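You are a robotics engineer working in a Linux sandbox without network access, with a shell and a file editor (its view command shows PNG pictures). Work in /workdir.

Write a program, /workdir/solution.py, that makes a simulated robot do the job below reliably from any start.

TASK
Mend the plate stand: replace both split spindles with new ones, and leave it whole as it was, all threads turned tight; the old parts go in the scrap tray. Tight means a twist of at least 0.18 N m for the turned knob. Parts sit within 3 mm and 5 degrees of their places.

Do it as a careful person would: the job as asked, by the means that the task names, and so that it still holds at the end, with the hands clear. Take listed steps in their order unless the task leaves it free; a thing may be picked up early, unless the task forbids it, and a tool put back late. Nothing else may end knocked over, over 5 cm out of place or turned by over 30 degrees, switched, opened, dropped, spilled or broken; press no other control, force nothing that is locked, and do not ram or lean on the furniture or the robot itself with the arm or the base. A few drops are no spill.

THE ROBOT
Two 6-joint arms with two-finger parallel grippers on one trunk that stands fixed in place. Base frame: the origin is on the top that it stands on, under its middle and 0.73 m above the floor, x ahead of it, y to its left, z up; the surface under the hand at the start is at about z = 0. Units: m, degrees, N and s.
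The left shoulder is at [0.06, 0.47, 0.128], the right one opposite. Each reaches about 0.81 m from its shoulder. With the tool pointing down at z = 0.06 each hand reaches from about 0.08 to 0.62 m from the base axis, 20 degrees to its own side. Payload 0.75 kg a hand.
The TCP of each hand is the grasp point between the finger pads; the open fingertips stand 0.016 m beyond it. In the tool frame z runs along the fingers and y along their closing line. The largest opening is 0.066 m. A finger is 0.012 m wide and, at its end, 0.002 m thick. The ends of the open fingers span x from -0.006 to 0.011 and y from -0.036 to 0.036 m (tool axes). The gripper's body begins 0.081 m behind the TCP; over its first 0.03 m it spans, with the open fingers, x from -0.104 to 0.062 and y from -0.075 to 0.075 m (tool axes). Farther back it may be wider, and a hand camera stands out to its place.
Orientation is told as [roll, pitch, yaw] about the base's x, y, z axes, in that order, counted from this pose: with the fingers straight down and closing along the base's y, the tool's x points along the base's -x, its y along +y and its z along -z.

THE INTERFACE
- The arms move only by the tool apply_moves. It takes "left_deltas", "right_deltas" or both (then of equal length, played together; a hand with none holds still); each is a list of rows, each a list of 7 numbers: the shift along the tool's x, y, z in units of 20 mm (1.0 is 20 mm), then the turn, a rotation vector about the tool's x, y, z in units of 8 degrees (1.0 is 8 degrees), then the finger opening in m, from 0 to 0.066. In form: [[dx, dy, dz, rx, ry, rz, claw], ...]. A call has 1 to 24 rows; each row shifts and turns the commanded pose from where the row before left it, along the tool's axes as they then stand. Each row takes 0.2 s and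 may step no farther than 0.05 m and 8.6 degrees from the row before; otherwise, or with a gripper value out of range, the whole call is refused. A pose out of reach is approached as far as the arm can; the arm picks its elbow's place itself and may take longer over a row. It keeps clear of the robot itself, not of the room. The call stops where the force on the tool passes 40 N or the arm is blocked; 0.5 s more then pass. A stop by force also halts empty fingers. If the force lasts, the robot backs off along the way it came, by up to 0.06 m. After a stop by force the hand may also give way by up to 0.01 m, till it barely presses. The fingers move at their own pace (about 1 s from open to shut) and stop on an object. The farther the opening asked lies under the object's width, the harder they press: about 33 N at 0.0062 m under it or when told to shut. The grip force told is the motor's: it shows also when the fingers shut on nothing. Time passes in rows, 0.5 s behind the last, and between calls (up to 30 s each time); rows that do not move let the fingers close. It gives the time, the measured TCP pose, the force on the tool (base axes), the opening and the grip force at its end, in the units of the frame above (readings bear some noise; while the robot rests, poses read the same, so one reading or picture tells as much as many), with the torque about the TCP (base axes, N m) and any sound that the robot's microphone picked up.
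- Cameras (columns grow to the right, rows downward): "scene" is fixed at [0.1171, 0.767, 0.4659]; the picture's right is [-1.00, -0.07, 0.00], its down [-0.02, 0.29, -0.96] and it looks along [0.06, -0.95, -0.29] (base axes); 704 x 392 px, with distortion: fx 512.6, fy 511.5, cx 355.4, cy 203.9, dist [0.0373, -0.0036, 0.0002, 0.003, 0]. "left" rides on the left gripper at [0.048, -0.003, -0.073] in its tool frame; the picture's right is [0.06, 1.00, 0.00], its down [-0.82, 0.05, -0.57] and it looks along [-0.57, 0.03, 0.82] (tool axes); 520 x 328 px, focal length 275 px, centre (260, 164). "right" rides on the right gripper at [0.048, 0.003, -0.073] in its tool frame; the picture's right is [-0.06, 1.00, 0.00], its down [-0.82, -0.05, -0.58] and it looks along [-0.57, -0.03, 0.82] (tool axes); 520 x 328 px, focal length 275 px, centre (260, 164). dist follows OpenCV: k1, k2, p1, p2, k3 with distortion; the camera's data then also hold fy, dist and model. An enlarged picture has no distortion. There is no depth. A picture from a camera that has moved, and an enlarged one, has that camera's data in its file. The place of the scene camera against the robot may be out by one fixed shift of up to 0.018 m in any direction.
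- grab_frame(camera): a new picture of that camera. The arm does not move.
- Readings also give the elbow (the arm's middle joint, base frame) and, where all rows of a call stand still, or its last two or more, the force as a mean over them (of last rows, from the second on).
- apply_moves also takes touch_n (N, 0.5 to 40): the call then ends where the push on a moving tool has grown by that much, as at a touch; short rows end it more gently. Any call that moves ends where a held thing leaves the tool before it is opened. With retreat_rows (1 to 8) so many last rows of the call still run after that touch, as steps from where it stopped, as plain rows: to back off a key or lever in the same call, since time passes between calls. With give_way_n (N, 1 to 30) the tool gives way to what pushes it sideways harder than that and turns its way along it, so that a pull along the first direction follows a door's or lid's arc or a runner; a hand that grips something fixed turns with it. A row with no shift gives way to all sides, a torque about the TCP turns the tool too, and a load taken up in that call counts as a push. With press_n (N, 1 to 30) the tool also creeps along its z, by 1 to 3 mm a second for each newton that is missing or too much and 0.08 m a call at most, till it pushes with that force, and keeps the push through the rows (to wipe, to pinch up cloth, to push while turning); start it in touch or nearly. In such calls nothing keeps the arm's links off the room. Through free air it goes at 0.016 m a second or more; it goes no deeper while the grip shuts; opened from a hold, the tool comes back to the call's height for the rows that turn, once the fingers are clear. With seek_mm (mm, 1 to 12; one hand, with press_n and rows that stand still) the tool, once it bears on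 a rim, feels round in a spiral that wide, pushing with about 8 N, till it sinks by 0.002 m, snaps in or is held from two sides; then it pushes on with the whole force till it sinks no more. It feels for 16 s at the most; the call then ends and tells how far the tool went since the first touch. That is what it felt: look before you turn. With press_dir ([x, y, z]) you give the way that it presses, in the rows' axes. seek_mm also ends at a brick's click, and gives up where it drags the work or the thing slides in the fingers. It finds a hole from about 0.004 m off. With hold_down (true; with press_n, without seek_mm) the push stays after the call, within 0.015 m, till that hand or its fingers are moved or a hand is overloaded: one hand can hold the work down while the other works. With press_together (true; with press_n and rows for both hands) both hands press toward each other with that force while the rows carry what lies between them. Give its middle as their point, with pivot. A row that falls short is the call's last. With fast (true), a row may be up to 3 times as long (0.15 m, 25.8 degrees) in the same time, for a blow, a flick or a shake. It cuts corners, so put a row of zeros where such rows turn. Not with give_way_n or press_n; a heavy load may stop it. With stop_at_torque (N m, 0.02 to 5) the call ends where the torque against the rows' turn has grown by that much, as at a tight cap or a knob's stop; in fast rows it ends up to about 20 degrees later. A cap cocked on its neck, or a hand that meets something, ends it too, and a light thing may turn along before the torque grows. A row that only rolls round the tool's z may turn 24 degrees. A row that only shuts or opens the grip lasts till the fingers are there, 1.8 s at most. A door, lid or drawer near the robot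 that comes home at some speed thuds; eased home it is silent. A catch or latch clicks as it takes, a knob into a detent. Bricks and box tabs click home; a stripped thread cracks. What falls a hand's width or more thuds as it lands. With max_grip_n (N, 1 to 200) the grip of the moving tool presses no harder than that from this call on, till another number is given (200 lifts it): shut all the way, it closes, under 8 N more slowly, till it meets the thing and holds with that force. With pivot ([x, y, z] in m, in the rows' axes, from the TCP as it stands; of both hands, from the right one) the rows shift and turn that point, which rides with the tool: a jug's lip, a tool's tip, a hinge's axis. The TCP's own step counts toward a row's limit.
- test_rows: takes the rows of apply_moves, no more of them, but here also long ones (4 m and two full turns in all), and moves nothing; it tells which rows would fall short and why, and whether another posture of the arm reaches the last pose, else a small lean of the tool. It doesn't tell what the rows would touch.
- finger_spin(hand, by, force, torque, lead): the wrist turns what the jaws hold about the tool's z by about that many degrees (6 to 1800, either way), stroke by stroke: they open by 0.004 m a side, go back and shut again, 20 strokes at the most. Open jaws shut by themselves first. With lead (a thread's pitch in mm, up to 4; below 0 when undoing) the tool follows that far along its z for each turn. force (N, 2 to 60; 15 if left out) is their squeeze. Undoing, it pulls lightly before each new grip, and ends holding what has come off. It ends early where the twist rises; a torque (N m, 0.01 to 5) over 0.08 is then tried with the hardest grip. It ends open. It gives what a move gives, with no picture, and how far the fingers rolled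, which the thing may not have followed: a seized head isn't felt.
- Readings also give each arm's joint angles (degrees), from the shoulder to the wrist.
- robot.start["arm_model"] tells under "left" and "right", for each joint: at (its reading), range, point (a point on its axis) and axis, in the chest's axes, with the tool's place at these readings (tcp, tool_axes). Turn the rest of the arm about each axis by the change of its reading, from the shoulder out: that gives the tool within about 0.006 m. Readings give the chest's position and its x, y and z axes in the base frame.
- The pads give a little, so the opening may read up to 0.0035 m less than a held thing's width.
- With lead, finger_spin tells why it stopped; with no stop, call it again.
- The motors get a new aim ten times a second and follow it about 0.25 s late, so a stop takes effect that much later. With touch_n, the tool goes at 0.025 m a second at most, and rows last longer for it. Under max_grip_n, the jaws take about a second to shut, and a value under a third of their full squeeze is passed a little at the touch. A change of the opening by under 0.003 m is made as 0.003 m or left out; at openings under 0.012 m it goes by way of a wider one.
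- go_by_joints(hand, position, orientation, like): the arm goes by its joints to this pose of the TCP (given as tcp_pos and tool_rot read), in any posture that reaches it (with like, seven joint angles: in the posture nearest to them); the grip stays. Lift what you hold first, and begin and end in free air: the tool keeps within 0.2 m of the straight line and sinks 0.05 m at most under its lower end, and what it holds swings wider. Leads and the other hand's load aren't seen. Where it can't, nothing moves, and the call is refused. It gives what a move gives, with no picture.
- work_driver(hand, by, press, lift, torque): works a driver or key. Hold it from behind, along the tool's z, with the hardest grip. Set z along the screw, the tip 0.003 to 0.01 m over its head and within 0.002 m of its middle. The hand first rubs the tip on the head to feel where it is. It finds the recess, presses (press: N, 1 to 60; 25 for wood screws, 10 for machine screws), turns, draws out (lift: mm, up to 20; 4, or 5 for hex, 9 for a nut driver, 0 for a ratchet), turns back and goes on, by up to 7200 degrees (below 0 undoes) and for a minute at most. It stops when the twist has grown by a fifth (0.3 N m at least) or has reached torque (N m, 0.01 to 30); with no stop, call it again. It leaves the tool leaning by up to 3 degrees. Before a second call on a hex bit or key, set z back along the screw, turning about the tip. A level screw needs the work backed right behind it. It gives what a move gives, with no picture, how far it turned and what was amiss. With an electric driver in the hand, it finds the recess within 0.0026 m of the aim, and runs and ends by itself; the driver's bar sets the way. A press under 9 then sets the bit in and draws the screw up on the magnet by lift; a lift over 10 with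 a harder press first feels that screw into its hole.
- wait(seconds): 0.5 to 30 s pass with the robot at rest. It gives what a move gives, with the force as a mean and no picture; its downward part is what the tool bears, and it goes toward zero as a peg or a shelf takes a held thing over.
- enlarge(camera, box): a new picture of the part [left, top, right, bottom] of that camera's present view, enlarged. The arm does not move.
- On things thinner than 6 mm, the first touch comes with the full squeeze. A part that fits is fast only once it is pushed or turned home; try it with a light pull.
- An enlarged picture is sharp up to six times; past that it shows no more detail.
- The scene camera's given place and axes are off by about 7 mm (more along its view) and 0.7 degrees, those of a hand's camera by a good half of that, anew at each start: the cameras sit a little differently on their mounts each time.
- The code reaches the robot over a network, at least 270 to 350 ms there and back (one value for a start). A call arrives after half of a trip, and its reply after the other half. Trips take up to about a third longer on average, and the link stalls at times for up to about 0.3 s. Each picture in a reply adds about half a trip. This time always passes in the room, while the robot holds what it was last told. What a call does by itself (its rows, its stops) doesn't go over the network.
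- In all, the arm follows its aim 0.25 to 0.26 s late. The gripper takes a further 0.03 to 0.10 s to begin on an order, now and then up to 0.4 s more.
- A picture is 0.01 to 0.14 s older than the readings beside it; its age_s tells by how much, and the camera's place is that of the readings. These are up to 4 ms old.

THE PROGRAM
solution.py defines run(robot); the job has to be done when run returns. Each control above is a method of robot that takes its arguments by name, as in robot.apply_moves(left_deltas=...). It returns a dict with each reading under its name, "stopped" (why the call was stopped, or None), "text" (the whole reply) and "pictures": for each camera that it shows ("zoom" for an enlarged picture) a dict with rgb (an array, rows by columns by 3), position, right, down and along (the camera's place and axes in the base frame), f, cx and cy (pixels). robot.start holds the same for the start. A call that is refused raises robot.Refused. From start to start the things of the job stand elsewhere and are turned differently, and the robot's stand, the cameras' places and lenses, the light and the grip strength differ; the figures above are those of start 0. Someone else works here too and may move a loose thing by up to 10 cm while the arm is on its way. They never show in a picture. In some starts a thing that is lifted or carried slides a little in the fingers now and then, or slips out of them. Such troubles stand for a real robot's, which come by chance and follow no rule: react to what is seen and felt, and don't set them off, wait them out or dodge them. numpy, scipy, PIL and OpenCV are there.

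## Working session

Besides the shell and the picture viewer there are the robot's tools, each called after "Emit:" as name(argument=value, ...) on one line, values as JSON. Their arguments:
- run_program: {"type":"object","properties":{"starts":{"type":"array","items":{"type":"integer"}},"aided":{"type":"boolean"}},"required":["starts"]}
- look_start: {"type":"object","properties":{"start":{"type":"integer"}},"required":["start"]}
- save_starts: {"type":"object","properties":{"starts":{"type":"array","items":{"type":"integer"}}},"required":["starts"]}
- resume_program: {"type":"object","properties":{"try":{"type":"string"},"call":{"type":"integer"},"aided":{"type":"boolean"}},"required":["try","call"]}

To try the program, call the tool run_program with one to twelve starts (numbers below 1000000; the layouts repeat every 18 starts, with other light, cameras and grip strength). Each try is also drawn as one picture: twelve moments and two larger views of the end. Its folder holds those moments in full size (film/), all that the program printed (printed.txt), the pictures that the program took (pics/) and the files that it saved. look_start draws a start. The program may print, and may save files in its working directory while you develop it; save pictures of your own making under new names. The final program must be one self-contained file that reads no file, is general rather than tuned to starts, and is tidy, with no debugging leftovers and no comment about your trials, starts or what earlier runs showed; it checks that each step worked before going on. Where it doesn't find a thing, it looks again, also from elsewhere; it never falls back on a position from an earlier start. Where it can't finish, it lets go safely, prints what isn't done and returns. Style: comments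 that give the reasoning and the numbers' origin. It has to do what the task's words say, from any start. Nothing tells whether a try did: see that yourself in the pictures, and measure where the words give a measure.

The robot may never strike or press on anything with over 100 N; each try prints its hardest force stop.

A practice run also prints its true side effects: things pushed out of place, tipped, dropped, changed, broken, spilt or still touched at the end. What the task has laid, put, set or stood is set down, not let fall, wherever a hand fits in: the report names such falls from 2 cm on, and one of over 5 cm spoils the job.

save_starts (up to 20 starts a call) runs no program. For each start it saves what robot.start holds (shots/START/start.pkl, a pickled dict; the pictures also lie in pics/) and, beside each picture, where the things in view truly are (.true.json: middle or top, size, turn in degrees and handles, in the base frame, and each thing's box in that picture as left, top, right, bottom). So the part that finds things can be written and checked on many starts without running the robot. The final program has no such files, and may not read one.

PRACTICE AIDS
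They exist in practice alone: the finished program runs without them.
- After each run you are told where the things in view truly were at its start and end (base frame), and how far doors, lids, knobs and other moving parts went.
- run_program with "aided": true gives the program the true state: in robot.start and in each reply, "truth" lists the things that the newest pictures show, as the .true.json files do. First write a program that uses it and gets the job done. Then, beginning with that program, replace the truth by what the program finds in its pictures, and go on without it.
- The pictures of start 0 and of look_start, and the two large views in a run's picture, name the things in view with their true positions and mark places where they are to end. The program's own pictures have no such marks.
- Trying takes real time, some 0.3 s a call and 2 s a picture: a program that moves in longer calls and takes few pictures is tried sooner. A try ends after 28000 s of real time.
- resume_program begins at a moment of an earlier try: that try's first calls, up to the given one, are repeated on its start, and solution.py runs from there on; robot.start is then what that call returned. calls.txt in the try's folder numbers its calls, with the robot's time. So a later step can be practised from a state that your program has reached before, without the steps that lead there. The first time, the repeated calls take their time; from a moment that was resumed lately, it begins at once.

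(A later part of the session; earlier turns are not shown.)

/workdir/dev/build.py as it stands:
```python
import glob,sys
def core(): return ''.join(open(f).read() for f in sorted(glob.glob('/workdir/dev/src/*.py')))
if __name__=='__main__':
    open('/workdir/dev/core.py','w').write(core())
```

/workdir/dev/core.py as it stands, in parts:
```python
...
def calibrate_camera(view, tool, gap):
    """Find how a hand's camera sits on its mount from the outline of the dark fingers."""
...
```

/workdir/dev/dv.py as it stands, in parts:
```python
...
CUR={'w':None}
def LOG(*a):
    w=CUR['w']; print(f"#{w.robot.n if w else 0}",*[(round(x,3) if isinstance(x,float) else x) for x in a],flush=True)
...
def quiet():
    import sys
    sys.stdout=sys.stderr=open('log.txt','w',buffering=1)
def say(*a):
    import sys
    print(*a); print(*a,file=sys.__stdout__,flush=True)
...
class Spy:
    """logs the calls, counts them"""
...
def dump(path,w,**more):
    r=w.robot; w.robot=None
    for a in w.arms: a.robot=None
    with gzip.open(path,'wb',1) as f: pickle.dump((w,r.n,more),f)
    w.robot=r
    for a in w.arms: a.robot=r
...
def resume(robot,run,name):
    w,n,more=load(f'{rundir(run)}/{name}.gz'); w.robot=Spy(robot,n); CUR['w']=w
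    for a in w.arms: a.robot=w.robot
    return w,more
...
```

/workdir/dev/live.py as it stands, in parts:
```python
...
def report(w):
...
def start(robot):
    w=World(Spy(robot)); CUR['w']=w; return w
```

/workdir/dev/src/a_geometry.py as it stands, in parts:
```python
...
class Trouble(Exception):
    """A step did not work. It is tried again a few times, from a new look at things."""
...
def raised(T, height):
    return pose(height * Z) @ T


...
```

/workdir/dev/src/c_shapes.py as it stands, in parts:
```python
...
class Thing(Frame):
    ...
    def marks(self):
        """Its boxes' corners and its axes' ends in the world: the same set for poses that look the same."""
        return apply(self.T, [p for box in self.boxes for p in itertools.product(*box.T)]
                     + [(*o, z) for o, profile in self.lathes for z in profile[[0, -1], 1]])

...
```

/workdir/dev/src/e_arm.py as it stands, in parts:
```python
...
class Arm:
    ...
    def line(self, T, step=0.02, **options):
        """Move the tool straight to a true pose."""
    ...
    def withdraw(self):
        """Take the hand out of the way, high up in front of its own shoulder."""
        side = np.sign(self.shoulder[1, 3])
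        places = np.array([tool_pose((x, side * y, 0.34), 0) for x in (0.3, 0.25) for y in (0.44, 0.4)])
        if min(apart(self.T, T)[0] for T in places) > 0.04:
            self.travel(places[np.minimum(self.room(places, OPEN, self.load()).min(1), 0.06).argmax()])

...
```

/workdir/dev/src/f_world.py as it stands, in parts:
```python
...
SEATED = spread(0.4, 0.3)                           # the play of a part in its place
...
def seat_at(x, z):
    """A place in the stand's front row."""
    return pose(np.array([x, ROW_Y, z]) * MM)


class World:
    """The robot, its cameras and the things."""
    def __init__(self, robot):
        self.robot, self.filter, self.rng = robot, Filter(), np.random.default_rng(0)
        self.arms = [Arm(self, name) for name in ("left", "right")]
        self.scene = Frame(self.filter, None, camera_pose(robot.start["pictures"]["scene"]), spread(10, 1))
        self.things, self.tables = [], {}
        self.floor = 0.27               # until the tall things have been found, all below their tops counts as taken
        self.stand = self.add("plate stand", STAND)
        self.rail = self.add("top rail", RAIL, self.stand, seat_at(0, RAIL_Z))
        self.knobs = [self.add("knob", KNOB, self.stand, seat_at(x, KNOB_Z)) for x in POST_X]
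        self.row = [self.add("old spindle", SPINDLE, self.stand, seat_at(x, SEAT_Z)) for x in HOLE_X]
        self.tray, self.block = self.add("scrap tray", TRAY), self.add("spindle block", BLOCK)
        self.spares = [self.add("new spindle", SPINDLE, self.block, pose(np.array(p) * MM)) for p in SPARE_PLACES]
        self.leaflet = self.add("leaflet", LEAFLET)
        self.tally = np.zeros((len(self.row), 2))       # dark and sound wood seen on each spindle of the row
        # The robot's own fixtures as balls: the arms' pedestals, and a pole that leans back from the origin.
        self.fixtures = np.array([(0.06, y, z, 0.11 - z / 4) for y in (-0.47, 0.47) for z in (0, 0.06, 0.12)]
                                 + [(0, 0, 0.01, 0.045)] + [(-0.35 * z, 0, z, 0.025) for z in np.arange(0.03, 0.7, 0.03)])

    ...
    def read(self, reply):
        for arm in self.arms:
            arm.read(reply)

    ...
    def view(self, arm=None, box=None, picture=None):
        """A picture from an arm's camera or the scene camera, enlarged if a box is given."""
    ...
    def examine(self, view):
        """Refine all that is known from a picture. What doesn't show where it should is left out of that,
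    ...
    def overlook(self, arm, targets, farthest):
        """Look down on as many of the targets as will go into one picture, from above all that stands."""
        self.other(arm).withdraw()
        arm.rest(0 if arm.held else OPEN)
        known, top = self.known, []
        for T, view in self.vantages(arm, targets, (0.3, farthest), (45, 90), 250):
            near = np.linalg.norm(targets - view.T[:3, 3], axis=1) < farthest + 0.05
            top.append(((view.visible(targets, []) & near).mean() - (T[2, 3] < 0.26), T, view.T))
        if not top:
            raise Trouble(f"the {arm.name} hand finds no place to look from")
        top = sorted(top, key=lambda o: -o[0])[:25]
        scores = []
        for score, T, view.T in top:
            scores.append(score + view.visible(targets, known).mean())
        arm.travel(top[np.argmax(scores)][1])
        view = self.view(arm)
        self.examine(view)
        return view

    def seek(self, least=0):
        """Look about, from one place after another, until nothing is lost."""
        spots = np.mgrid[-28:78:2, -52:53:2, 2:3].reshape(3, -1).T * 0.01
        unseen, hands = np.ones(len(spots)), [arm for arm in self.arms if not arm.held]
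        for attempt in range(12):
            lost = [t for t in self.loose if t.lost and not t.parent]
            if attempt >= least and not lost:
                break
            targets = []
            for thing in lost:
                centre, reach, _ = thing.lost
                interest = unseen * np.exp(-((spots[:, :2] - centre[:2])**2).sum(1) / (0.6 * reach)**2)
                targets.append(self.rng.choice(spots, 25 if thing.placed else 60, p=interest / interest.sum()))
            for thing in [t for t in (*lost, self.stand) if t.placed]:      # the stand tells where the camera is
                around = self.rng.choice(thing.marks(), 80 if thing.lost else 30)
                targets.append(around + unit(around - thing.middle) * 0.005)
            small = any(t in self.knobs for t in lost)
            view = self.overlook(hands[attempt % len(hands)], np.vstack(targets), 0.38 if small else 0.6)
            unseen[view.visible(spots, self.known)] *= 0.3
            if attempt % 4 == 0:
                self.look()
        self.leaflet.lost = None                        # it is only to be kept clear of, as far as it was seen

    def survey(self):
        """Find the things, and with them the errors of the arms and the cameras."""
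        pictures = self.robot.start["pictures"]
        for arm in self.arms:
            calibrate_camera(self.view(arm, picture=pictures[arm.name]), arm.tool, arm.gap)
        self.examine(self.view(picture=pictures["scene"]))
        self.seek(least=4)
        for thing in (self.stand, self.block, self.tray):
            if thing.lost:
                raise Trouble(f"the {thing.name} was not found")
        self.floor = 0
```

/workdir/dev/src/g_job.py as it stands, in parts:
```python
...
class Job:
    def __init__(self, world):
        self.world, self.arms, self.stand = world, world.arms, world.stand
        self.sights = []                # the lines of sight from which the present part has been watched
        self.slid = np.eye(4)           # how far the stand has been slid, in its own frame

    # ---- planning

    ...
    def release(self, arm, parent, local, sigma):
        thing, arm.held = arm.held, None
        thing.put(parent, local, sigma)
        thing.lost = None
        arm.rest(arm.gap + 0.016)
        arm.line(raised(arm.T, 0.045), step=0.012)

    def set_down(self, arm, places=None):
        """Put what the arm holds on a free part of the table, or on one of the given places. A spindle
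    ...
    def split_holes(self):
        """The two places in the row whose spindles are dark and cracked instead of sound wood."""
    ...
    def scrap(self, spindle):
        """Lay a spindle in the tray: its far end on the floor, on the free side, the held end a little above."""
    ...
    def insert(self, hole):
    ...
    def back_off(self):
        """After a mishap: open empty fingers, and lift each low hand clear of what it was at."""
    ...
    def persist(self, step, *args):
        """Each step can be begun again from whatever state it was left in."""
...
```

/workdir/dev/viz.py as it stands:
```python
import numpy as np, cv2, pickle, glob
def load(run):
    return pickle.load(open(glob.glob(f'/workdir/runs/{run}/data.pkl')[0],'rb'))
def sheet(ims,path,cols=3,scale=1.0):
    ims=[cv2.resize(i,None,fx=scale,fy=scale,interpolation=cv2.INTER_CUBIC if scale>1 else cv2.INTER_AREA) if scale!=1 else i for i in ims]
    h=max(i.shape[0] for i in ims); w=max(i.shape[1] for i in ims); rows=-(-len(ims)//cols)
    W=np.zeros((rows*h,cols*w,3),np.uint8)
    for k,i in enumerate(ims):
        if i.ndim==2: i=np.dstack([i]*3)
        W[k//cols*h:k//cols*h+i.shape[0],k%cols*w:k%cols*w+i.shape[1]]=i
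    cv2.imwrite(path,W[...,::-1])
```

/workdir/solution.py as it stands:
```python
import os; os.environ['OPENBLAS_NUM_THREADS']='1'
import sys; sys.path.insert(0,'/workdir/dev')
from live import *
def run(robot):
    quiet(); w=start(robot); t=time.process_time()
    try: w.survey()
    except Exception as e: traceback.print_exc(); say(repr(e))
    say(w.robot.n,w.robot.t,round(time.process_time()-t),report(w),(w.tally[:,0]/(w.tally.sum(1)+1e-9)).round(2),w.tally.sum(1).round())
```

```bash
cd /workdir; sed -n 291,560p dev/src/g_job.py; cat dev/live.py dev/dv.py
```

```text
    def slide_stand(self, goal):
        """Draw the stand along by its back rail, at the end that has farther to go."""
        stand, start = self.stand, self.stand.T
        along = flat(np.linspace(-110, 110, 11) * MM, 45.2 * MM, 0)
        holds = (along[:, None, None] @ BOTH_WAYS[:, None] @ grasps(110, range(-30, 31, 10))).reshape(-1, 4, 4)
        way = np.linalg.norm((goal @ holds - start @ holds)[:, :3, 3], axis=1)
        liking = 0.02 * way / way.max() - 0.005 * angle(holds[:, :3, 2], -Z)
        options = []
        for arm in self.arms:
            arm.withdraw()
        for arm in self.arms:
            ends = np.minimum(self.merit(arm, start @ holds, 0.04), self.merit(arm, goal @ holds, 0.04, self.world.riders(stand)))
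            ends[abs(arm.solve(start @ holds) - arm.solve(goal @ holds))[:, 5] > np.pi] = -1        # the wrist would wrap
            options.append(((ends + liking).max(), arm, holds[(ends + liking).argmax()]))
        score, arm, grasp = max(options, key=lambda o: o[0])
        if score < -0.5:
            raise Trouble("no hand can slide the plate stand")
        self.approach(arm, stand, grasp, 0.04)
        self.close_on(arm, stand, 0.024)
        arm.line(raised(goal @ grasp, 1 * MM), step=0.005, touching=True)
        arm.rest(0.044)
        stand.put(None, goal, spread(6, 3) * ON_TABLE)
        arm.line(raised(arm.T, 0.06))
        self.world.look(arm)
        self.world.seek()
        self.slid = self.slid @ inv(start) @ stand.T

    def bring_in_reach(self):
        """A knob close to the trunk can't be turned from straight above. Then slide the stand, as
        little as will do."""
        for _ in range(4):
            stand = self.stand.T
            if all(self.knob_slack(stand, end).max() > 0.8 * DEG for end in (0, 1)):
                return
            x, y, yaw = self.world.rng.normal(size=(3, 8000)) * [[0.04], [0.025], [12 * DEG]]
            poses = flat(stand[0, 3] + x, stand[1, 3] + y, yaw_of(stand) + yaw)
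            slack = np.min([self.knob_slack(poses, end).max(0) for end in (0, 1)], 0)
            feet = sum(np.linalg.norm(((poses - stand) @ [foot * MM, 0, 0, 1]), axis=1) for foot in POST_X)
            cost = feet + 3 * np.maximum(0, 0.03 - self.elbow_room(self.stand, poses)) + 2 * np.maximum(0, 2.2 * DEG - slack)
            LOG('slide', x[cost.argmin()], y[cost.argmin()], yaw[cost.argmin()] / DEG, cost.min(), feet[cost.argmin()])
            self.slide_stand(poses[cost.argmin()])
        raise Trouble("a knob stays out of reach")

    def slide_back(self):
        """Undo the sliding, if it took the stand more than half way to counting as out of place."""
        for _ in range(3):
            distance, turned = apart(self.slid, np.eye(4))
            goal = self.stand.T @ inv(self.slid)
            LOG('slid', distance, turned / DEG)
            if distance < 0.03 and turned < 18 * DEG or self.elbow_room(self.stand, goal[None])[0] < 0.004:
                return
            self.slide_stand(goal)

    # ---- the knobs

    def stroke_start(self, arm, knob, way):
        """The tool's pose in the knob's frame from which a whole stroke can be made in that sense."""
        holds = inv(knob.T) @ spins(pose(knob.p), 72) @ KNOB_GRASP
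        q = arm.solve(knob.T @ holds)
        if np.isnan(q).all():
            raise Trouble(f"the {arm.name} hand cannot reach the knob")
        return holds[np.nanargmin(abs(q[:, 5] + way * STROKE / 2))]

    def knob_height(self, knob):
        return (inv(self.stand.T) @ knob.T)[2, 3] - KNOB_Z * MM

    def grip_knob(self, end, way):
        """Close a hand on a knob that sits on its stud. Returns the arm."""
        self.bring_in_reach()
        knob, arm = self.world.knobs[end], self.arms[self.knob_slack(self.stand.T, end).argmax()]
        self.world.other(arm).withdraw()
        self.approach(arm, knob, self.stroke_start(arm, knob, way), TURNING.gap)
        self.close_on(arm, knob, TURNING.width)
        return arm

    def regrip(self, arm, end, way, turned):
        """Let go, turn back and close on the knob again. The stand wanders with each stroke, so look.
        Returns the knob's height above the rail as seen."""
        knob = self.world.knobs[end]
        height = np.clip(self.knob_height(knob) - PITCH * turned / (2 * np.pi), 0, THREAD)
        knob.put(self.stand, raised(seat_at(POST_X[end], KNOB_Z), height), spread((0.3, 0.3, 0.7), 0.5))
        self.stand.loosen(spread(2.5, 1) * ON_TABLE, knob.T)
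        arm.rest(TURNING.gap)
        arm.roll(-way * STROKE / 2 - arm.q_true[5])
        self.world.look(arm, knob)
        goal = knob.T @ self.stroke_start(arm, knob, way)
        LOG('regrip', self.knob_height(knob) * 1000, (arm.T[:3, 3] - goal[:3, 3]) * 1000, arm.torque[2])
        arm.settle(pose(goal[:3, 3], goal[:3, :3] @ turn(2, arm.q_true[5] - arm.solve(goal)[5])), 1.2 * MM, tries=3)
        self.close_on(arm, knob, TURNING.width)
        return self.knob_height(knob)

    def unscrew(self, end):
        """Eight strokes free a knob. It is lifted two strokes later, once it has been seen to rise."""
        knob = self.world.knobs[end]
        if knob.parent is self.stand:
            arm = self.grip_knob(end, -1)
            for stroke in range(18):
                arm.roll(-STROKE)
                if self.regrip(arm, end, -1, -STROKE) > THREAD - PITCH and stroke >= 8:
                    break
            else:
                raise Trouble("a knob does not come up its thread")
            arm.roll(-STROKE)
            self.stand.loosen(spread(2.5, 1) * ON_TABLE, knob.T)
            self.take_up(arm, knob)
            self.world.look(arm, self.stand)
        self.put_aside(knob)

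    def put_aside(self, thing):
        """See to it that a part lies on the table, where it is in nobody's way."""
        if thing.lost and not thing.parent:
            raise Trouble(f"the {thing.name} is not to be found")
        if thing.parent or self.elbow_room(thing, thing.T[None])[0] < -0.02:
            self.set_down(self.fetch(thing, self.free_places(thing)[0], relay=False))

    def screw_on(self, end):
        knob, seat = self.world.knobs[end], seat_at(POST_X[end], KNOB_Z)
        if knob.parent is self.stand:
            arm = self.grip_knob(end, 1)
        else:
            if not knob.parent:
                self.bring_in_reach()
            arm = self.fetch(knob, spins(self.stand.T @ seat))
            seats = spins(seat, 72)
            q = np.nan_to_num(arm.solve(self.stand.T @ seats @ inv(knob.local)), nan=9)
            self.fit_on(arm, seats[abs(q[:, 5] + STROKE / 2).argmin()], (STUD_Z - KNOB_Z) * MM, np.zeros((1, 3)), THREAD)
            arm.held, knob.lost = None, None
            knob.put(self.stand, raised(seat, THREAD), SEATED)
        self.run_down(arm, end)
        twist = self.tighten(arm, end)
        arm.rest(TURNING.gap)
        arm.line(raised(arm.T, 0.05))
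        self.stand.loosen(spread(2.5, 1) * ON_TABLE, knob.T)
        self.world.look(arm, knob)
        if twist < TIGHT + 0.02:
            raise Trouble("a knob is not tight")

    def run_down(self, arm, end):
        """Turn a knob until the twist rises and it is seen on the rail. A seated knob is seen up to
        1.2 mm too high. If it binds higher up it may be cocked, and is turned back a little."""
        for _ in range(20):
            arm.line(raised(arm.T, -2 * MM), touching=True)
            start = arm.q[5]
            free = arm.roll(STROKE, stop_at_torque=0.12)
            if not free and self.knob_height(self.world.knobs[end]) > 3.5 * MM:
                arm.roll(start - arm.q[5])
            if self.regrip(arm, end, 1, arm.q[5] - start) < 1.8 * MM and not free:
                return
        raise Trouble("a knob does not run down its thread")

    def tighten(self, arm, end):
        """Turn on in small steps, and return the twist reached. The wrist's own friction shows in the
        reading, so it is first measured with open fingers. One reading scatters by 0.04 N m, so it goes by
        the mean of three. The fingers slip at about 0.33 N m, which the thread bears."""
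        def twists(count):
            for _ in range(count):
                arm.roll(4 * DEG)
                LOG('twist', arm.torque[2])
                yield arm.torque[2]

        arm.rest(TURNING.gap)
        idle = np.mean(list(twists(6))[1:])
        self.close_on(arm, self.world.knobs[end], TURNING.width)
        arm.line(raised(arm.T, -2 * MM), touching=True)
        readings = []
        for twist in twists(25):
            readings.append(twist - idle)
            if np.sum(readings[-3:]) / 3 > TIGHT + 0.09:
                break
        LOG('tight', idle, np.array(readings))
        return np.convolve(readings, np.ones(3) / 3).max()

    # ---- the rail and the spindles

    def replace_rail(self):
        rail, seat = self.world.rail, seat_at(0, RAIL_Z)
        if rail.parent is not self.stand:
            arm = self.fetch(rail, (self.stand.T @ seat)[None])
            self.fit_on(arm, seat, (STUD_Z - RAIL_Z) * MM, np.outer(POST_X, X) * MM)
            self.release(arm, self.stand, seat, SEATED)

    def split_holes(self):
        """The two places in the row whose spindles are dark and cracked instead of sound wood."""
        world = self.world
        for attempt in range(5):
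            dark = (world.tally[:, 0] + 1) / (world.tally.sum(1) + 2)
            order = np.argsort(dark)
            if dark[order[1]] < 0.3 and dark[order[2]] > 0.55:
                for hole in order[2:]:
                    world.row[hole].paint = DARK
                return sorted(order[2:])
            world.overlook(self.arms[attempt % 2], np.vstack([apply(t.T, t.core) + 0.008 * self.stand.T[:3, :3] @ -Y
                                                              for t in world.row]), 0.45)
        raise Trouble("it is not clear which spindles are split")

    def count_scrap(self):
        """How many spindles show in the tray: each hides about a ninth of its red floor."""
        world, tray = self.world, self.world.tray
        floor = np.mgrid[-34:35:2, -80:81:10, 11:12].reshape(3, -1).T * MM
        for attempt in range(4):
            arm = min(self.arms, key=lambda a: np.linalg.norm(a.base.p - tray.p)) if attempt < 2 else self.arms[attempt % 2]
            view = world.overlook(arm, apply(tray.T, floor[::5]), 0.45)
            points = apply(tray.T, floor)
            shown = view.visible(points, world.known)
            if shown.mean() > 0.75 and not tray.lost and view.table is not None:
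                count = (view.paints(view.pixels(points[shown]))[:, RED] < 0.5).mean() * 9
                LOG('scrap', shown.mean(), count)
                return round(count)
        raise Trouble("the inside of the scrap tray cannot be seen")

    def scrap(self, spindle):
        """Lay a spindle in the tray: its far end on the floor, on the free side, the held end a little above."""
        world, tray = self.world, self.world.tray
        inside = [t for t in world.row if t.parent is tray and t is not spindle]
        if spindle.parent is not tray and not (spindle.lost and not spindle.parent):
            sides = [-np.sign(inside[0].local[0, 3]) or 1] if inside else (-1, 1)
            options = list(itertools.product(sides, (-1, 1), (0, 9), (7, 13, 19)))
            poses = np.array([flat(side * 0.014, -way * 0.076, way * (90 + side * skew) * DEG) @ lying(11, 0, slope)
                              for side, way, skew, slope in options])
            liking = np.array([-0.1 * skew - 0.03 * (slope - 7)**2 for _, _, skew, slope in options]) * MM
            arm = self.fetch(spindle, spins(tray.T @ poses, 12), np.repeat(liking, 12))
            goal = inv(tray.T) @ self.best_goal(arm, spins(tray.T @ poses), np.repeat(liking, 48))
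            self.carry(arm, tray.T @ goal, 0.05, tray)
            arm.line(tray.T @ goal @ inv(spindle.local), step=0.008)
            self.release(arm, tray, goal, SEATED)
            tray.loosen(NUDGED)
        spindle.placed = False
        if self.count_scrap() <= len(inside):
            spindle.attach(None)
            spindle.lost = world.around(spindle, 0.25)
            raise Trouble("an old spindle is not in the scrap tray")
        spindle.attach(tray)
        spindle.lost = None

    def insert(self, hole):
        seat = seat_at(HOLE_X[hole], SEAT_Z)
        goals, spares = spins(self.stand.T @ seat), [t for t in self.world.spares if t.parent is not self.stand]
        spindle = next((t for t in spares if t.parent is not self.world.block), None)
        if spindle is None:
            for arm in self.arms:
                arm.withdraw()
            spindle = max(spares, key=lambda t: self.choose(t, t.T, goals)[0])
        arm = self.fetch(spindle, goals)
        seat = inv(self.stand.T) @ self.best_goal(arm, spins(self.stand.T @ seat))
        self.fit_on(arm, seat, (BASE_Z - SEAT_Z) * MM, np.zeros((1, 3)))
        self.release(arm, self.stand, seat, SEATED)

    # ---- the whole

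    def back_off(self):
        """After a mishap: open empty fingers, and lift each low hand clear of what it was at."""
        for arm in self.arms:
            with contextlib.suppress(Trouble):
                if not arm.held:
                    arm.rest(max(arm.grip, min(arm.gap + 0.016, OPEN)))
                if arm.T[2, 3] < 0.26 and arm.room(raised(arm.T, 0.05), arm.gap, ignore=self.world.things).min() > -0.01:
                    arm.line(raised(arm.T, 0.05), step=0.008, touching=True)

    def persist(self, step, *args):
        """Each step can be begun again from whatever state it was left in."""
        for tries_left in range(5, -1, -1):
            try:
                self.world.seek()
                return step(*args)
            except Trouble as trouble:
                LOG('TROUBLE', step.__name__, trouble)
                self.back_off()
                if not tries_left:
                    raise
from dv import *
_examine=World.examine
def examine(w,v):
    n=w.robot.n; t0=time.process_time()
    dump(f'v{n:04d}.gz',w,view=v,truth=w.robot.truth)
    _examine(w,v)
    cv2.imwrite(f'o{n:04d}.jpg',overlay(w,v,str(n))[...,::-1])
World.examine=examine
def report(w):
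    out=[]
    for t in w.loose:
        name=NAMES[t.name][0]; c=[x for x in w.robot.alltruth.get(name,[])]
        if not t.placed: out.append(f'{t.name}: none'); continue
        if not c: out.append(f'{t.name}: no truth'); continue
        p=apply(t.T,(t.lo+t.hi)/2) if t is not w.leaflet else apply(t.T@inv(t.rests[0]),(0,.097,0))
        x=min(c,key=lambda x:np.linalg.norm(p[:2]-x['centre'][:2]))
        sym=1 if t in(w.stand,w.leaflet) else 2; dy=((sym*(heading(t.T[:3,0])/DEG-x['yaw'])+180)%360-180)/sym
        out.append(f"{t.name[-6:]}{'?' if t.lost else ''} {np.linalg.norm(p[:2]-x['centre'][:2])*1000:.0f}/{dy:.0f}")
    return ' | '.join(out)
def start(robot):
    w=World(Spy(robot)); CUR['w']=w; return w
"""dev-only helpers"""
import builtins
import numpy as np
np.set_printoptions(precision=2,suppress=True,linewidth=200)
CUR={'w':None}
def LOG(*a):
    w=CUR['w']; print(f"#{w.robot.n if w else 0}",*[(round(x,3) if isinstance(x,float) else x) for x in a],flush=True)
builtins.LOG=LOG
def quiet():
    import sys
    sys.stdout=sys.stderr=open('log.txt','w',buffering=1)
def say(*a):
    import sys
    print(*a); print(*a,file=sys.__stdout__,flush=True)
from core import *
import core
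import pickle,time,glob,json,os,re,gzip,traceback
from viz import sheet
def draw(v,u,sc=2,col=(0,255,0),im=None):
    if im is None:
        im=cv2.resize(v.rgb,None,fx=sc,fy=sc,interpolation=cv2.INTER_CUBIC)
    for x in u: cv2.circle(im,tuple(np.round(((x+.5)*sc-.5)*4).astype(int).tolist()),3,col,-1,cv2.LINE_AA,2)
    return im
def tr(truth,name): return [t for t in truth if t['name']==name and 'centre' in t]
def TT(t): return flat(*t['centre'][:2],t['yaw']*DEG)
def from_truth(w,truth):
    for name,th in(('plate stand',w.stand),('spindle block',w.block),('scrap tray',w.tray),('plate stand leaflet',w.leaflet)):
        if tr(truth,name) and not th.placed:
            t=tr(truth,name)[0]; th.put(None,TT(t)@(pose((0,-.097,0))@th.rests[0] if th is w.leaflet else np.eye(4)),spread(1,.5)*ON_TABLE); th.placed=True; th.lost=None
class Spy:
    """logs the calls, counts them"""
    def __init__(s,robot,n=0): s.r=robot; s.n=n; s.start=robot.start; s.Refused=robot.Refused; s.loud=False; s.truth=robot.start.get('truth'); s.hist=[]; s.alltruth={}; s.note(); s.t=0
    def note(s):
        for n in {t['name'] for t in s.truth or []}: s.alltruth[n]=tr(s.truth,n)
    def __getattr__(s,name):
        if name.startswith('__'): raise AttributeError(name)
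        f=getattr(s.r,name)
        def g(**k):
            s.n+=1; r=f(**k); s.t=r.get('time_s',s.t)
            if r.get('truth'):
                s.truth=r['truth']; s.note()
                with open('truth.jsonl','a') as o: o.write(json.dumps([s.n,[(t['name'],t['centre'],t['yaw'],t['tilt']) for t in s.truth if 'centre' in t]])+'\n')
            extra=[l for l in r['text'].split('\n') if l and not any(l.startswith(x) for x in('stops so far','time_s','left_','right_','chest','left joints','right joints'))]
            if name not in('grab_frame','enlarge'):
                h=k.get('hand') or('left' if 'left_deltas' in k else 'right')
                if s.loud or r.get('stopped') or extra:
                    o={a:b for a,b in k.items() if 'deltas' not in a and a!='hand'}
                    print(f"   #{s.n} {r.get('time_s')} {h} {o or ''}",r.get(h+'_tcp_pos'),'F',r.get(h+'_ft_force'),r.get(h+'_ft_torque'),'gap',r.get(h+'_finger_gap'),r.get(h+'_grip_force'),extra or r.get('stopped') or '',flush=True)
            return r
        return g
def dump(path,w,**more):
    r=w.robot; w.robot=None
    for a in w.arms: a.robot=None
    with gzip.open(path,'wb',1) as f: pickle.dump((w,r.n,more),f)
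    w.robot=r
    for a in w.arms: a.robot=r
def load(path):
    with gzip.open(path,'rb') as f: return pickle.load(f)
def rundir(run): return glob.glob(f'/workdir/runs/{run}')[0]
def resume(robot,run,name):
    w,n,more=load(f'{rundir(run)}/{name}.gz'); w.robot=Spy(robot,n); CUR['w']=w
    for a in w.arms: a.robot=w.robot
    return w,more
def show(w,name):
    for t in tr(w.robot.truth,name): print('   truth',name,t['centre'],t['yaw'],t['tilt'],t['foot_top_z'])
NAMES={'plate stand':['plate stand'],'top rail':['top rail'],'knob':['turned knob'],'old spindle':['spindle','split spindle'],'new spindle':['spindle'],'spindle block':['spindle block'],'scrap tray':['scrap tray'],'leaflet':['plate stand leaflet']}
def off_truth(w,t):
    c=[x for n in NAMES[t.name] for x in tr(w.robot.truth or [],n)]
    if not c: return None,None
    x=min(c,key=lambda x:np.linalg.norm(t.middle-x['centre'])); return np.array(x['centre'])-t.middle,x
def overlay(w,v,tag,sc=None):
    th=w.known; sc=sc or(1.5 if v.size[0]<600 else 1.15)
    im=draw(v,v.edges(th,th)[1] if th else [],sc=sc); cv2.putText(im,tag,(5,20),0,.7,(255,255,0),2); return im

def upgrade(w,v=None):
    """bring an old dump up to the present classes"""
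    for t in w.things:
        if t.name=='spindle': t.name='old spindle'
        shape={'plate stand':STAND,'top rail':RAIL,'knob':KNOB,'old spindle':SPINDLE,'new spindle':SPINDLE,'spindle block':BLOCK,'scrap tray':TRAY,'leaflet':LEAFLET}[t.name]
        f=Thing(Filter(),t.name,**shape)
        if 'known' in t.__dict__: t.placed=t.__dict__.pop('known'); t.lost=None
        for k,x in f.__dict__.items():
            if k not in t.__dict__ or k in('rests','core','edged','boxes','hulls','lo','hi'): setattr(t,k,x)
    if not hasattr(w,'tally'):
        w.tally=np.zeros((4,2)); w.tables={}
        w.row[0].paint=w.row[2].paint=DARK
    if v is not None and not hasattr(v,'table'):
        v.table=v.table_colour(w.known,None)
    return w
```

```bash
cd /workdir; python3 - <<'EOF'
import re
p='dev/src/f_world.py'; s=open(p).read()
s=s.replace('''    def seek(self, least=0):
        """Look about, from one place after another, until nothing is lost."""''','''    def seek(self):
        """Look about, from one place after another, until nothing is lost. The errors of the arms
        and cameras are known well enough after two such looks with each hand."""''')
s=s.replace("if attempt >= least and not lost:","if self.overviews >= 4 and not lost:")
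s=s.replace('''        view = self.view(arm)
        self.examine(view)
        return view
''','''        view = self.view(arm)
        self.examine(view)
        self.overviews += 1
        return view
''')
s=s.replace("self.things, self.tables = [], {}","self.things, self.tables, self.overviews = [], {}, 0")
s=s[:s.index("    def survey(self):")]+'''    def first_look(self):
        """Take in the pictures that come with the start."""
        pictures = self.robot.start["pictures"]
        for arm in self.arms:
            calibrate_camera(self.view(arm, picture=pictures[arm.name]), arm.tool, arm.gap)
        self.examine(self.view(picture=pictures["scene"]))

    def check_found(self):
        for thing in (self.stand, self.block, self.tray):
            if thing.lost:
                raise Trouble(f"the {thing.name} was not found")
        self.floor = 0
'''
open(p,'w').write(s)
p='dev/src/g_job.py'; s=open(p).read()
s=s.replace('''        self.slid = np.eye(4)           # how far the stand has been slid, in its own frame
''','''        self.slid = np.eye(4)           # how far the stand has been slid, in its own frame
        self.holes = []                 # the places in the row that hold split spindles
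''')
s=s.replace('''    def split_holes(self):
        """The two places in the row whose spindles are dark and cracked instead of sound wood."""''','''    def find_split(self):
        """The split spindles are dark and cracked where the others show sound wood."""''')
s=s.replace('''                for hole in order[2:]:
                    world.row[hole].paint = DARK
                return sorted(order[2:])
''','''                self.holes = sorted(order[2:])
                for hole in self.holes:
                    world.row[hole].paint = DARK
                return
''')
s=s.replace('''    def scrap(self, spindle):
        """Lay a spindle in the tray: its far end on the floor, on the free side, the held end a little above."""
        world, tray = self.world, self.world.tray
''','''    def scrap(self, number):
        """Lay a spindle in the tray: its far end on the floor, on the free side, the held end a little above."""
        world, tray, spindle = self.world, self.world.tray, self.world.row[self.holes[number]]
''')
s=s.replace('''    def insert(self, hole):
        seat = seat_at(HOLE_X[hole], SEAT_Z)
''','''    def insert(self, number):
        seat = seat_at(HOLE_X[self.holes[number]], SEAT_Z)
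''')
s=s.replace('''    # ---- the whole

''','''    # ---- the whole

    def steps(self):
        """The job in its order: what each step is called, the step, and its arguments."""
        def both(name, step):
            return [(name.format(which), step, number) for number, which in enumerate(("first", "second"))]

        return [("find the stand, the new spindles and the scrap tray", self.world.check_found),
                ("tell the split spindles from the sound ones", self.find_split),
                *both("unscrew the {} knob", self.unscrew),
                ("lift the top rail off", self.put_aside, self.world.rail),
                *both("lay the {} split spindle in the scrap tray", self.scrap),
                *both("put the {} new spindle in", self.insert),
                ("put the top rail back", self.replace_rail),
                *both("screw the {} knob on tight", self.screw_on),
                ("slide the stand back, if it was moved", self.slide_back)]

''')
s+='''
    def leave(self):
        """End with empty hands, out of the way. What can't be set down is let go as low as the hand gets."""
        for arm in self.arms:
            for _ in range(3):
                with contextlib.suppress(Trouble):
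                    if arm.held:
                        self.set_down(arm)
                    arm.withdraw()
                    break
                self.back_off()
            if arm.held:
                with contextlib.suppress(Trouble):
                    arm.line(raised(arm.T, -arm.held.marks()[:, 2].min()), step=0.005, touching=True, touch_n=8)
                    self.release(arm, None, arm.held.T, SEATED)


def run(robot):
    job = Job(World(robot))
    todo = job.steps()
    try:
        job.world.first_look()
        while todo:
            LOG('STEP', todo[0][0])
            job.persist(*todo[0][1:])
            todo.pop(0)
    except Exception as trouble:        # whatever it was, the hands are still to let go safely
        print(f"Stopped: {trouble}. Not done: " + "; ".join(step[0] for step in todo) + ".")
    job.leave()
'''
open(p,'w').write(s)
EOF
cat dev/sim.py dev/t14.py; cat dev/aided.py; cat dev/lands.py; cat dev/ov.py; cat dev/track.py
```

```text
"""kinematic stand-in for the robot: checks planning and code paths only"""
from dv import *
class Sim:
    class Refused(Exception): pass
    def __init__(s,st):
        s.start=st; s.n=0; s.T={}; s.gap={}; s.w=None; s.strokes=0; s.tw=0; s.truth=None
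        for h in('left','right'):
            s.T[h]=pose(st[h+'_tcp_pos'],Rotation.from_euler('xyz',st[h+'_tool_rot'],degrees=True).as_matrix()@DOWN); s.gap[h]=.066
    def apply_moves(s,**k):
        s.n+=1; stop=None; h='left' if 'left_deltas' in k else 'right'; a=s.w.arms[h=='right']
        for r in k[h+'_deltas']:
            r=np.array(r); assert np.linalg.norm(r[:3])*.02<=.05 and(np.linalg.norm(r[3:6])*8<=8.6 or(not r[:5].any() and abs(r[5])<=3)),r
            s.T[h]=s.T[h]@pose(r[:3]*.02,rot(r[3:6]*8*DEG)); s.gap[h]=r[6]
        if s.gap[h]<.005:
            p=apply(s.T[h],[0,0,.004])[None]; t=min(s.w.known,key=lambda t:t.distance(p)[0])
            s.gap[h]={'knob':.0275,'top rail':.025,'plate stand':.023}.get(t.name,.012)
        if 'stop_at_torque' in k:
            s.strokes+=1; s.tw=0
            if s.strokes%9==0: stop='torque'
        else: s.tw=(s.tw+.03*(len(k[h+'_deltas'])==1))*(s.gap[h]<.03)
        out=dict(stopped=stop,text='')
        for h in s.T:
            out.update({h+'_tcp_pos':s.T[h][:3,3],h+'_tool_rot':Rotation.from_matrix(s.T[h][:3,:3]@DOWN).as_euler('xyz',degrees=True),h+'_finger_gap':s.gap[h],h+'_grip_force':30,h+'_ft_force':np.zeros(3),h+'_ft_torque':np.array([0,0,s.tw])})
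        return out
def layout(s):
    truth=[]
    for s2 in(s,s+18):
        for c in('scene','left','right'): truth+=json.load(open(f'/workdir/shots/{s2}/pics/000_{c}.true.json'))['things']
    if os.path.exists('/workdir/dev/layouts.json'): truth+=json.load(open('/workdir/dev/layouts.json')).get(str(s),[])
    return truth
def simworld(s):
    Lag.__call__=lambda self,q,way:0*q; Lag.learn=lambda *a:0; World.look=lambda *a,**k:{}
    r=Sim(pickle.load(open(f'/workdir/shots/{s}/start.pkl','rb'))); w=World(r); r.w=w; CUR['w']=w; from_truth(w,layout(s)); return w
from sim import *
import sys,resource
builtins.LOG=lambda *a:print('  ',np.array(a[1:])*[1000,1000,1,1000,1000]) if a[0] in('slide',) else print('\n   ',*a) if a[0] in('TROUBLE',) else print('v%.1f/%.1f'%(a[2],a[4]),end=' ') if a[0]=='vantage' else None
for s in map(int,sys.argv[1:]):
    w=simworld(s); j=Job(w); t0=time.time(); print('layout',s); w.floor=0
    for t in w.loose: t.lost=None
    ap=j.approach
    def approach(arm,thing,g,gap):
        T=thing.T@g; print(f' {thing.name[:5]} {arm.name[0]} {angle(T[:3,2],-Z)/DEG:.0f} m{j.merit(arm,T[None],gap,[thing])[0]*1000:.0f}',end=';'); ap(arm,thing,g,gap)
    j.approach=approach; j.count_scrap=lambda:2
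    steps=[(j.unscrew,0),(j.unscrew,1),(j.put_aside,w.rail),(j.scrap,w.row[0]),(j.scrap,w.row[2])]+([(j.insert,0),(j.insert,2)] if w.block.placed else [])+[(j.replace_rail,),(j.screw_on,0),(j.screw_on,1),(j.slide_back,)]
    for f,*a in steps:
        try: j.persist(f,*a)
        except Trouble as e: print('\n   GAVE UP',f.__name__,e); break
    print('\n   calls',w.robot.n,'cpu %.0f'%(time.time()-t0),'rss',resource.getrusage(0).ru_maxrss//1000)
from dv import *
from sim import layout
def look(w,arm=None,box=None):
    v=w.view(arm,box); n=w.robot.n
    dump(f'v{n:04d}.gz',w,view=v,arm=w.arms.index(arm) if arm else None,truth=w.robot.truth)
    for t in w.known:
        if t.parent is None and t is not w.leaflet:
            d,x=off_truth(w,t)
            if d is not None and .012<np.linalg.norm(d)<.13 and x['tilt']<10:
                LOG('MOVED',t.name,d*1000,x['yaw'],heading(t.T[:3,0])/DEG); t.put(None,TT(x),spread(2,1)*ON_TABLE)
    r=w.fit(v,[t for t in w.things if t is not w.leaflet])
    bad=' '.join(f'{t.name[:7]}:{n}/{s:.2f}' for t,(n,s) in r.items() if n>20 and s<.66)
    if bad: LOG('pic',arm.name if arm else 'scene','sur %.1f'%getattr(v,'surprise',0),bad)
    cv2.imwrite(f'o{n:04d}.jpg',overlay(w,v,str(n))[...,::-1])
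    return r
World.look=look
def begin(robot):
    w=World(Spy(robot)); CUR['w']=w; st=robot.start; truth=list(st['truth'])
    for a in w.arms: calibrate_camera(w.view(a,picture=st['pictures'][a.name]),a.tool,a.gap)
    for k,a in enumerate((None,*w.arms)): dump(f's{k}.gz',w,view=w.view(a,picture=st['pictures'][a.name if a else 'scene']),arm=k-1 if a else None)
    grid=np.mgrid[0:53:4,-40:41:4,3:4].reshape(3,-1).T*.01; want=np.ones(len(grid))
    for k in range(4):
        arm=w.arms[k%2]
        opts=[(T,v.visible(grid,[])) for T,v in w.vantages(arm,grid,(.45,.65),(55,90),150)]
        T,seen=max(opts,key=lambda o:o[1]@want); want[seen]*=.3
        arm.travel(T); dump(f's{k+3}.gz',w,view=w.view(arm),arm=k%2); truth=list(w.robot.truth)+truth
    from_truth(w,truth); from_truth(w,layout(int(os.getcwd().split('start')[-1])%18)); w.floor=0
    json.dump(truth,open('truth.json','w'))
    for a in(None,*w.arms): w.look(a)
    return w
def steps(w,first=0,last=99):
    j=Job(w)
    S=[(j.unscrew,0),(j.unscrew,1),(j.lift_rail,),(j.scrap,w.row[0]),(j.scrap,w.row[2]),(j.insert,w.spares[0],0),(j.insert,w.spares[1],2),(j.replace_rail,),(j.screw_on,0),(j.screw_on,1)]
    end='DONE'
    for i,(f,*a) in list(enumerate(S))[first:last]:
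        dump(f'step{i}.gz',w); LOG('STEP',i,f.__name__)
        try: f(*a)
        except Exception as e:
            end=f'FAILED {i} {f.__name__} {e!r}'; traceback.print_exc(limit=-3); dump('fail.gz',w); [w.look(a) for a in(None,*w.arms)]; break
    else:
        for a in w.arms: j.withdraw(a)
    say(w.robot.n,end)
import sys,glob,re
for d in sorted(glob.glob(f'/workdir/runs/{sys.argv[1]}*')):
    out=[];cur=None
    for l in open(d+'/log.txt'):
        m=re.match(r'#\d+ STEP (\d+) (\w+)',l)
        if m: cur=[m.group(2)[:3],0,0,'']; out.append(cur)
        if cur is None: continue
        if ' land ' in l: cur[1]+=1
        if ' push ' in l: cur[2]+=1
        m=re.search(r'seated after (\d+)',l)
        if m: cur[3]+=' s'+m.group(1)
        if ' twist ' in l: cur[3]+='.'
    print(d[-8:],' | '.join(f'{a} {b}+{c}{e}' for a,b,c,e in out if b))
import sys,glob,cv2; sys.path.insert(0,'/workdir/dev')
from viz import sheet
run=glob.glob(f'/workdir/runs/{sys.argv[1]}*')[0]; cols=int(sys.argv[2]); sc=float(sys.argv[3]); sel=sys.argv[4:]
f=sorted(glob.glob(run+'/o*.jpg'))
if len(sel)==1 and '-' in sel[0]:
    a,b=map(int,sel[0].split('-')); f=[x for x in f if a<=int(x.split('/')[-1][1:-4].split('_')[0])<=b]
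elif sel: f=[x for x in f if x.split('/')[-1][1:-4].lstrip('0') in sel]
ims=[cv2.imread(x)[...,::-1] for x in f]; ims=[cv2.resize(i,None,fx=min(1,1056/i.shape[1],656/i.shape[0]),fy=min(1,1056/i.shape[1],656/i.shape[0]),interpolation=cv2.INTER_AREA) for i in ims]
sheet(ims,'/workdir/pics/s.jpg',cols=cols,scale=sc); print(len(ims))
import sys,json,glob,numpy as np
run=glob.glob(f'/workdir/runs/{sys.argv[1]}')[0]; name=sys.argv[2]; thr=float(sys.argv[3]) if len(sys.argv)>3 else 3
last=[]
for l in open(run+'/truth.jsonl'):
    n,T=json.loads(l)
    for t in T:
        if t[0]==name:
            c=np.array(t[1])*1000
            if not any(np.linalg.norm(c-p)<thr and (abs(t[2]-y)<thr/2 or 'knob' in name or 'spindle' in name[-7:]) and abs(t[3]-ti)<5 for p,y,ti in last[-(1 if name in('plate stand','top rail','scrap tray','spindle block') else 6):]):
                print(f'#{n}',c.round().astype(int).tolist(),t[2],t[3] or '',end='; '); last.append((c,t[2],t[3]))
print()
```

```bash
cd /workdir; python3 - <<'EOF'
p='dev/src/g_job.py'; s=open(p).read()
s=s.replace('''                ("tell the split spindles from the sound ones", self.find_split),
                *both("unscrew the {} knob", self.unscrew),
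                ("lift the top rail off", self.put_aside, self.world.rail),
''','''                *both("unscrew the {} knob", self.unscrew),
                ("lift the top rail off", self.put_aside, self.world.rail),
                ("tell the split spindles from the sound ones", self.find_split),
''')
open(p,'w').write(s)
p='dev/live.py'; s=open(p).read()
s+='''
_persist=Job.persist
def persist(j,step,*a):
    k=[(s[1],s[2:]) for s in j.steps()].index((step,a)); dump(f'step{k}.gz',j.world,job=j); t=j.world.robot.t
    try: _persist(j,step,*a)
    except Exception as e:
        traceback.print_exc(limit=-4); dump('fail.gz',j.world,job=j); say('FAILED',k,step.__name__,repr(e)); raise
    LOG('DID',k,step.__name__,round(j.world.robot.t-t),report(j.world) if j.world.robot.truth else '')
Job.persist=persist
_back=Job.back_off
def back_off(j):
    import sys
    e=sys.exc_info()[1]; CUR.setdefault('troubles',[]).append(f'#{j.world.robot.n} {e}'); traceback.print_exc(limit=-3); _back(j)
Job.back_off=back_off
def finish(w): say(w.robot.n,'calls',round(w.robot.t),'s; cpu',round(time.process_time()),CUR.get('troubles',''))
def full(robot):
    quiet(); spy=Spy(robot); init=World.__init__
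    def grab(w,r): CUR['w']=w; init(w,r)
    World.__init__=grab
    core.run(spy); finish(CUR['w'])
def cont(robot,run,first,last=99,hook=None):
    quiet(); w,more=resume(robot,run,f'step{first}'); j=more['job']
    if hook: hook(j)
    try:
        for s in j.steps()[first:last]: LOG('STEP',s[0]); j.persist(*s[1:])
    except Exception as e: pass
    j.leave(); finish(w)
'''
open(p,'w').write(s)
p='dev/t14.py'; s=open(p).read()
a=s.index("    steps=["); b=s.index("        try:")
s=s[:a]+"    w.overviews=9; j.holes=[0,2]\n    for _,f,*a in j.steps():\n        if f.__name__ in('check_found','find_split') or f.__name__=='insert' and not w.block.placed: continue\n"+s[b:]
open(p,'w').write(s)
open('solution.py','w').write('''import os; os.environ['OPENBLAS_NUM_THREADS']='1'
import sys; sys.path.insert(0,'/workdir/dev')
import live
def run(robot): live.full(robot)
''')
EOF
python3 dev/build.py; cd dev; export OPENBLAS_NUM_THREADS=1; (timeout 500 python3 t14.py 0 1 2 3 4 5 6 7 8 > /tmp/a.txt 2>&1 &) ; timeout 500 python3 t14.py 9 10 11 12 13 14 15 16 17 > /tmp/b.txt 2>&1; sleep 15; cut -c1-330 /tmp/a.txt /tmp/b.txt | grep -v '^ *$' | sed 's/v[01]\.[0-9]\/[01]\.[0-9] //g'
```

```text
layout 0
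 knob l 0 m12; knob r 0 m14; top r r 0 m13; old s r 45 m10; old s r 45 m14; new s l 15 m14; new s r 40 m14; top r r 0 m13; knob l 0 m14; knob r 0 m14;
   calls 386 cpu 16 rss 112
layout 1
   [ 34.44   8.05 -19.06  79.84  79.84]
 plate l 0 m14; knob l 0 m12; knob r 0 m14; top r r 0 m14; old s r 15 m14; old s r 35 m14; new s l 5 m14; new s l 20 m14; top r r 0 m13; knob l 0 m14; knob r 0 m14; plate r 0 m13;
   calls 416 cpu 16 rss 124
layout 2
 knob l 0 m13; knob r 0 m14; top r l 5 m13; old s r 35 m11; old s r 60 m13; new s l 30 m14;
    TROUBLE insert no hand can take the new spindle where it has to go
    TROUBLE insert no hand can take the new spindle where it has to go
    TROUBLE insert no hand can take the new spindle where it has to go
    TROUBLE insert no hand can take the new spindle where it has to go
    TROUBLE insert no hand can take the new spindle where it has to go
    TROUBLE insert no hand can take the new spindle where it has to go
   GAVE UP insert no hand can take the new spindle where it has to go
   calls 170 cpu 26 rss 124
layout 3
   [ 26.15  15.   -14.17  75.14  73.64]
 plate r 20 m8; knob l 0 m11; knob r 0 m12; top r l 40 m12; old s r 40 m14; old s r 40 m14; new s l 10 m14; new s r 50 m14; top r l 40 m12; knob l 0 m14; knob r 0 m14; plate r 20 m8;
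   calls 403 cpu 20 rss 129
layout 4
 knob l 0 m13; knob r 0 m14; top r r 0 m13; old s r 35 m12; old s r 10 m14; new s l 10 m14; new s l 25 m14; top r r 0 m13; knob l 0 m14; knob r 0 m14;
   calls 387 cpu 17 rss 129
layout 5
 knob l 0 m12; knob l 0 m13; top r l 40 m12; old s l 50 m14; old s l 55 m14; new s l 30 m14; new s l 35 m14; top r l 45 m10; knob l 0 m14; knob l 0 m14;
   calls 380 cpu 14 rss 129
layout 6
 knob l 0 m13; knob r 0 m14; top r r 0 m14; old s r 15 m14; old s r 35 m12; new s l 0 m14; new s l 25 m14; top r r 0 m13; knob l 0 m14; knob r 0 m14;
   calls 382 cpu 16 rss 129
layout 7
 knob l 0 m13; knob r 0 m14; top r r 0 m14; old s r 25 m13; old s r 10 m14; new s l 5 m14; new s l 25 m14; top r r 0 m13; knob l 0 m14; knob r 0 m14;
   calls 384 cpu 18 rss 129
layout 8
 knob l 0 m13; knob r 0 m14; top r r 0 m14; old s r 25 m13; old s r 15 m14; new s l 5 m14; new s r 35 m14; top r r 0 m13; knob l 0 m14; knob r 0 m14;
   calls 381 cpu 21 rss 129
layout 9
 knob l 0 m11; knob r 0 m14;
    TROUBLE unscrew no hand can take the knob where it has to go
 top r l 35 m12; old s r 40 m14; old s r 50 m14; new s l 10 m14; new s l 30 m14; top r l 35 m12; knob l 0 m14; knob r 0 m14;
   calls 385 cpu 16 rss 113
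layout 10
 knob l 0 m13; knob r 0 m13; top r r 0 m13; old s r 55 m12; old s r 40 m14; new s l 5 m14; new s l 10 m14; top r r 0 m13; knob l 0 m14; knob r 0 m14;
   calls 387 cpu 17 rss 117
layout 11
 knob l 0 m12; knob r 0 m13; top r r 5 m13; old s r 15 m12; old s r 50 m14; new s l 10 m14; new s l 20 m14; top r r 5 m12; knob l 0 m14; knob r 0 m14;
   calls 382 cpu 20 rss 119
layout 12
   [ 6.74 -6.55 -6.24 29.88 29.88]
 plate l 0 m14; knob l 0 m12; knob r 0 m14; top r l 35 m13; old s r 55 m11; old s r 55 m12; new s l 10 m14; new s l 25 m14; top r l 35 m12; knob l 0 m14; knob r 0 m14;
   calls 394 cpu 15 rss 129
layout 13
 knob l 0 m13; knob r 0 m14; top r r 0 m14; old s r 15 m14; old s r 40 m14; new s l 0 m14; new s l 20 m14; top r r 0 m13; knob l 0 m14; knob r 0 m14;
   calls 380 cpu 15 rss 129
layout 14
   [17.71 -5.04  8.63 45.56 44.06]
 plate r 0 m14; knob l 0 m12; knob r 0 m11; top r l 25 m13; old s r 40 m14; old s r 40 m14; new s l 10 m14; new s l 20 m14; top r l 25 m13; knob l 0 m14; knob r 0 m11;
   calls 389 cpu 22 rss 132
layout 15
   [11.06  3.92  4.25 31.79 27.56]
 plate r 0 m14; knob l 0 m13; knob r 0 m10; top r l 0 m13; old s r 55 m12; old s r 45 m14; new s l 0 m14; new s l 10 m14; top r l 0 m13; knob l 0 m14; knob r 0 m14;
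   calls 392 cpu 19 rss 135
layout 16
   [ 2.39 -1.72 -5.68 24.94 23.6 ]
 plate r 20 m8; knob l 0 m11; knob r 0 m13; top r r 35 m13; old s r 40 m14; old s r 40 m14; new s l 10 m14; new s r 45 m14; top r r 35 m12; knob l 0 m14; knob r 0 m14;
   calls 390 cpu 21 rss 137
layout 17
   [16.07  1.18 -9.31 38.32 38.32]
 plate r 0 m14; knob l 0 m12; knob r 0 m14; top r l 35 m12; old s r 40 m13; old s r 60 m14; new s l 15 m14; new s l 25 m14; top r l 35 m12; knob l 0 m14; knob r 0 m14;
   calls 393 cpu 18 rss 139
```

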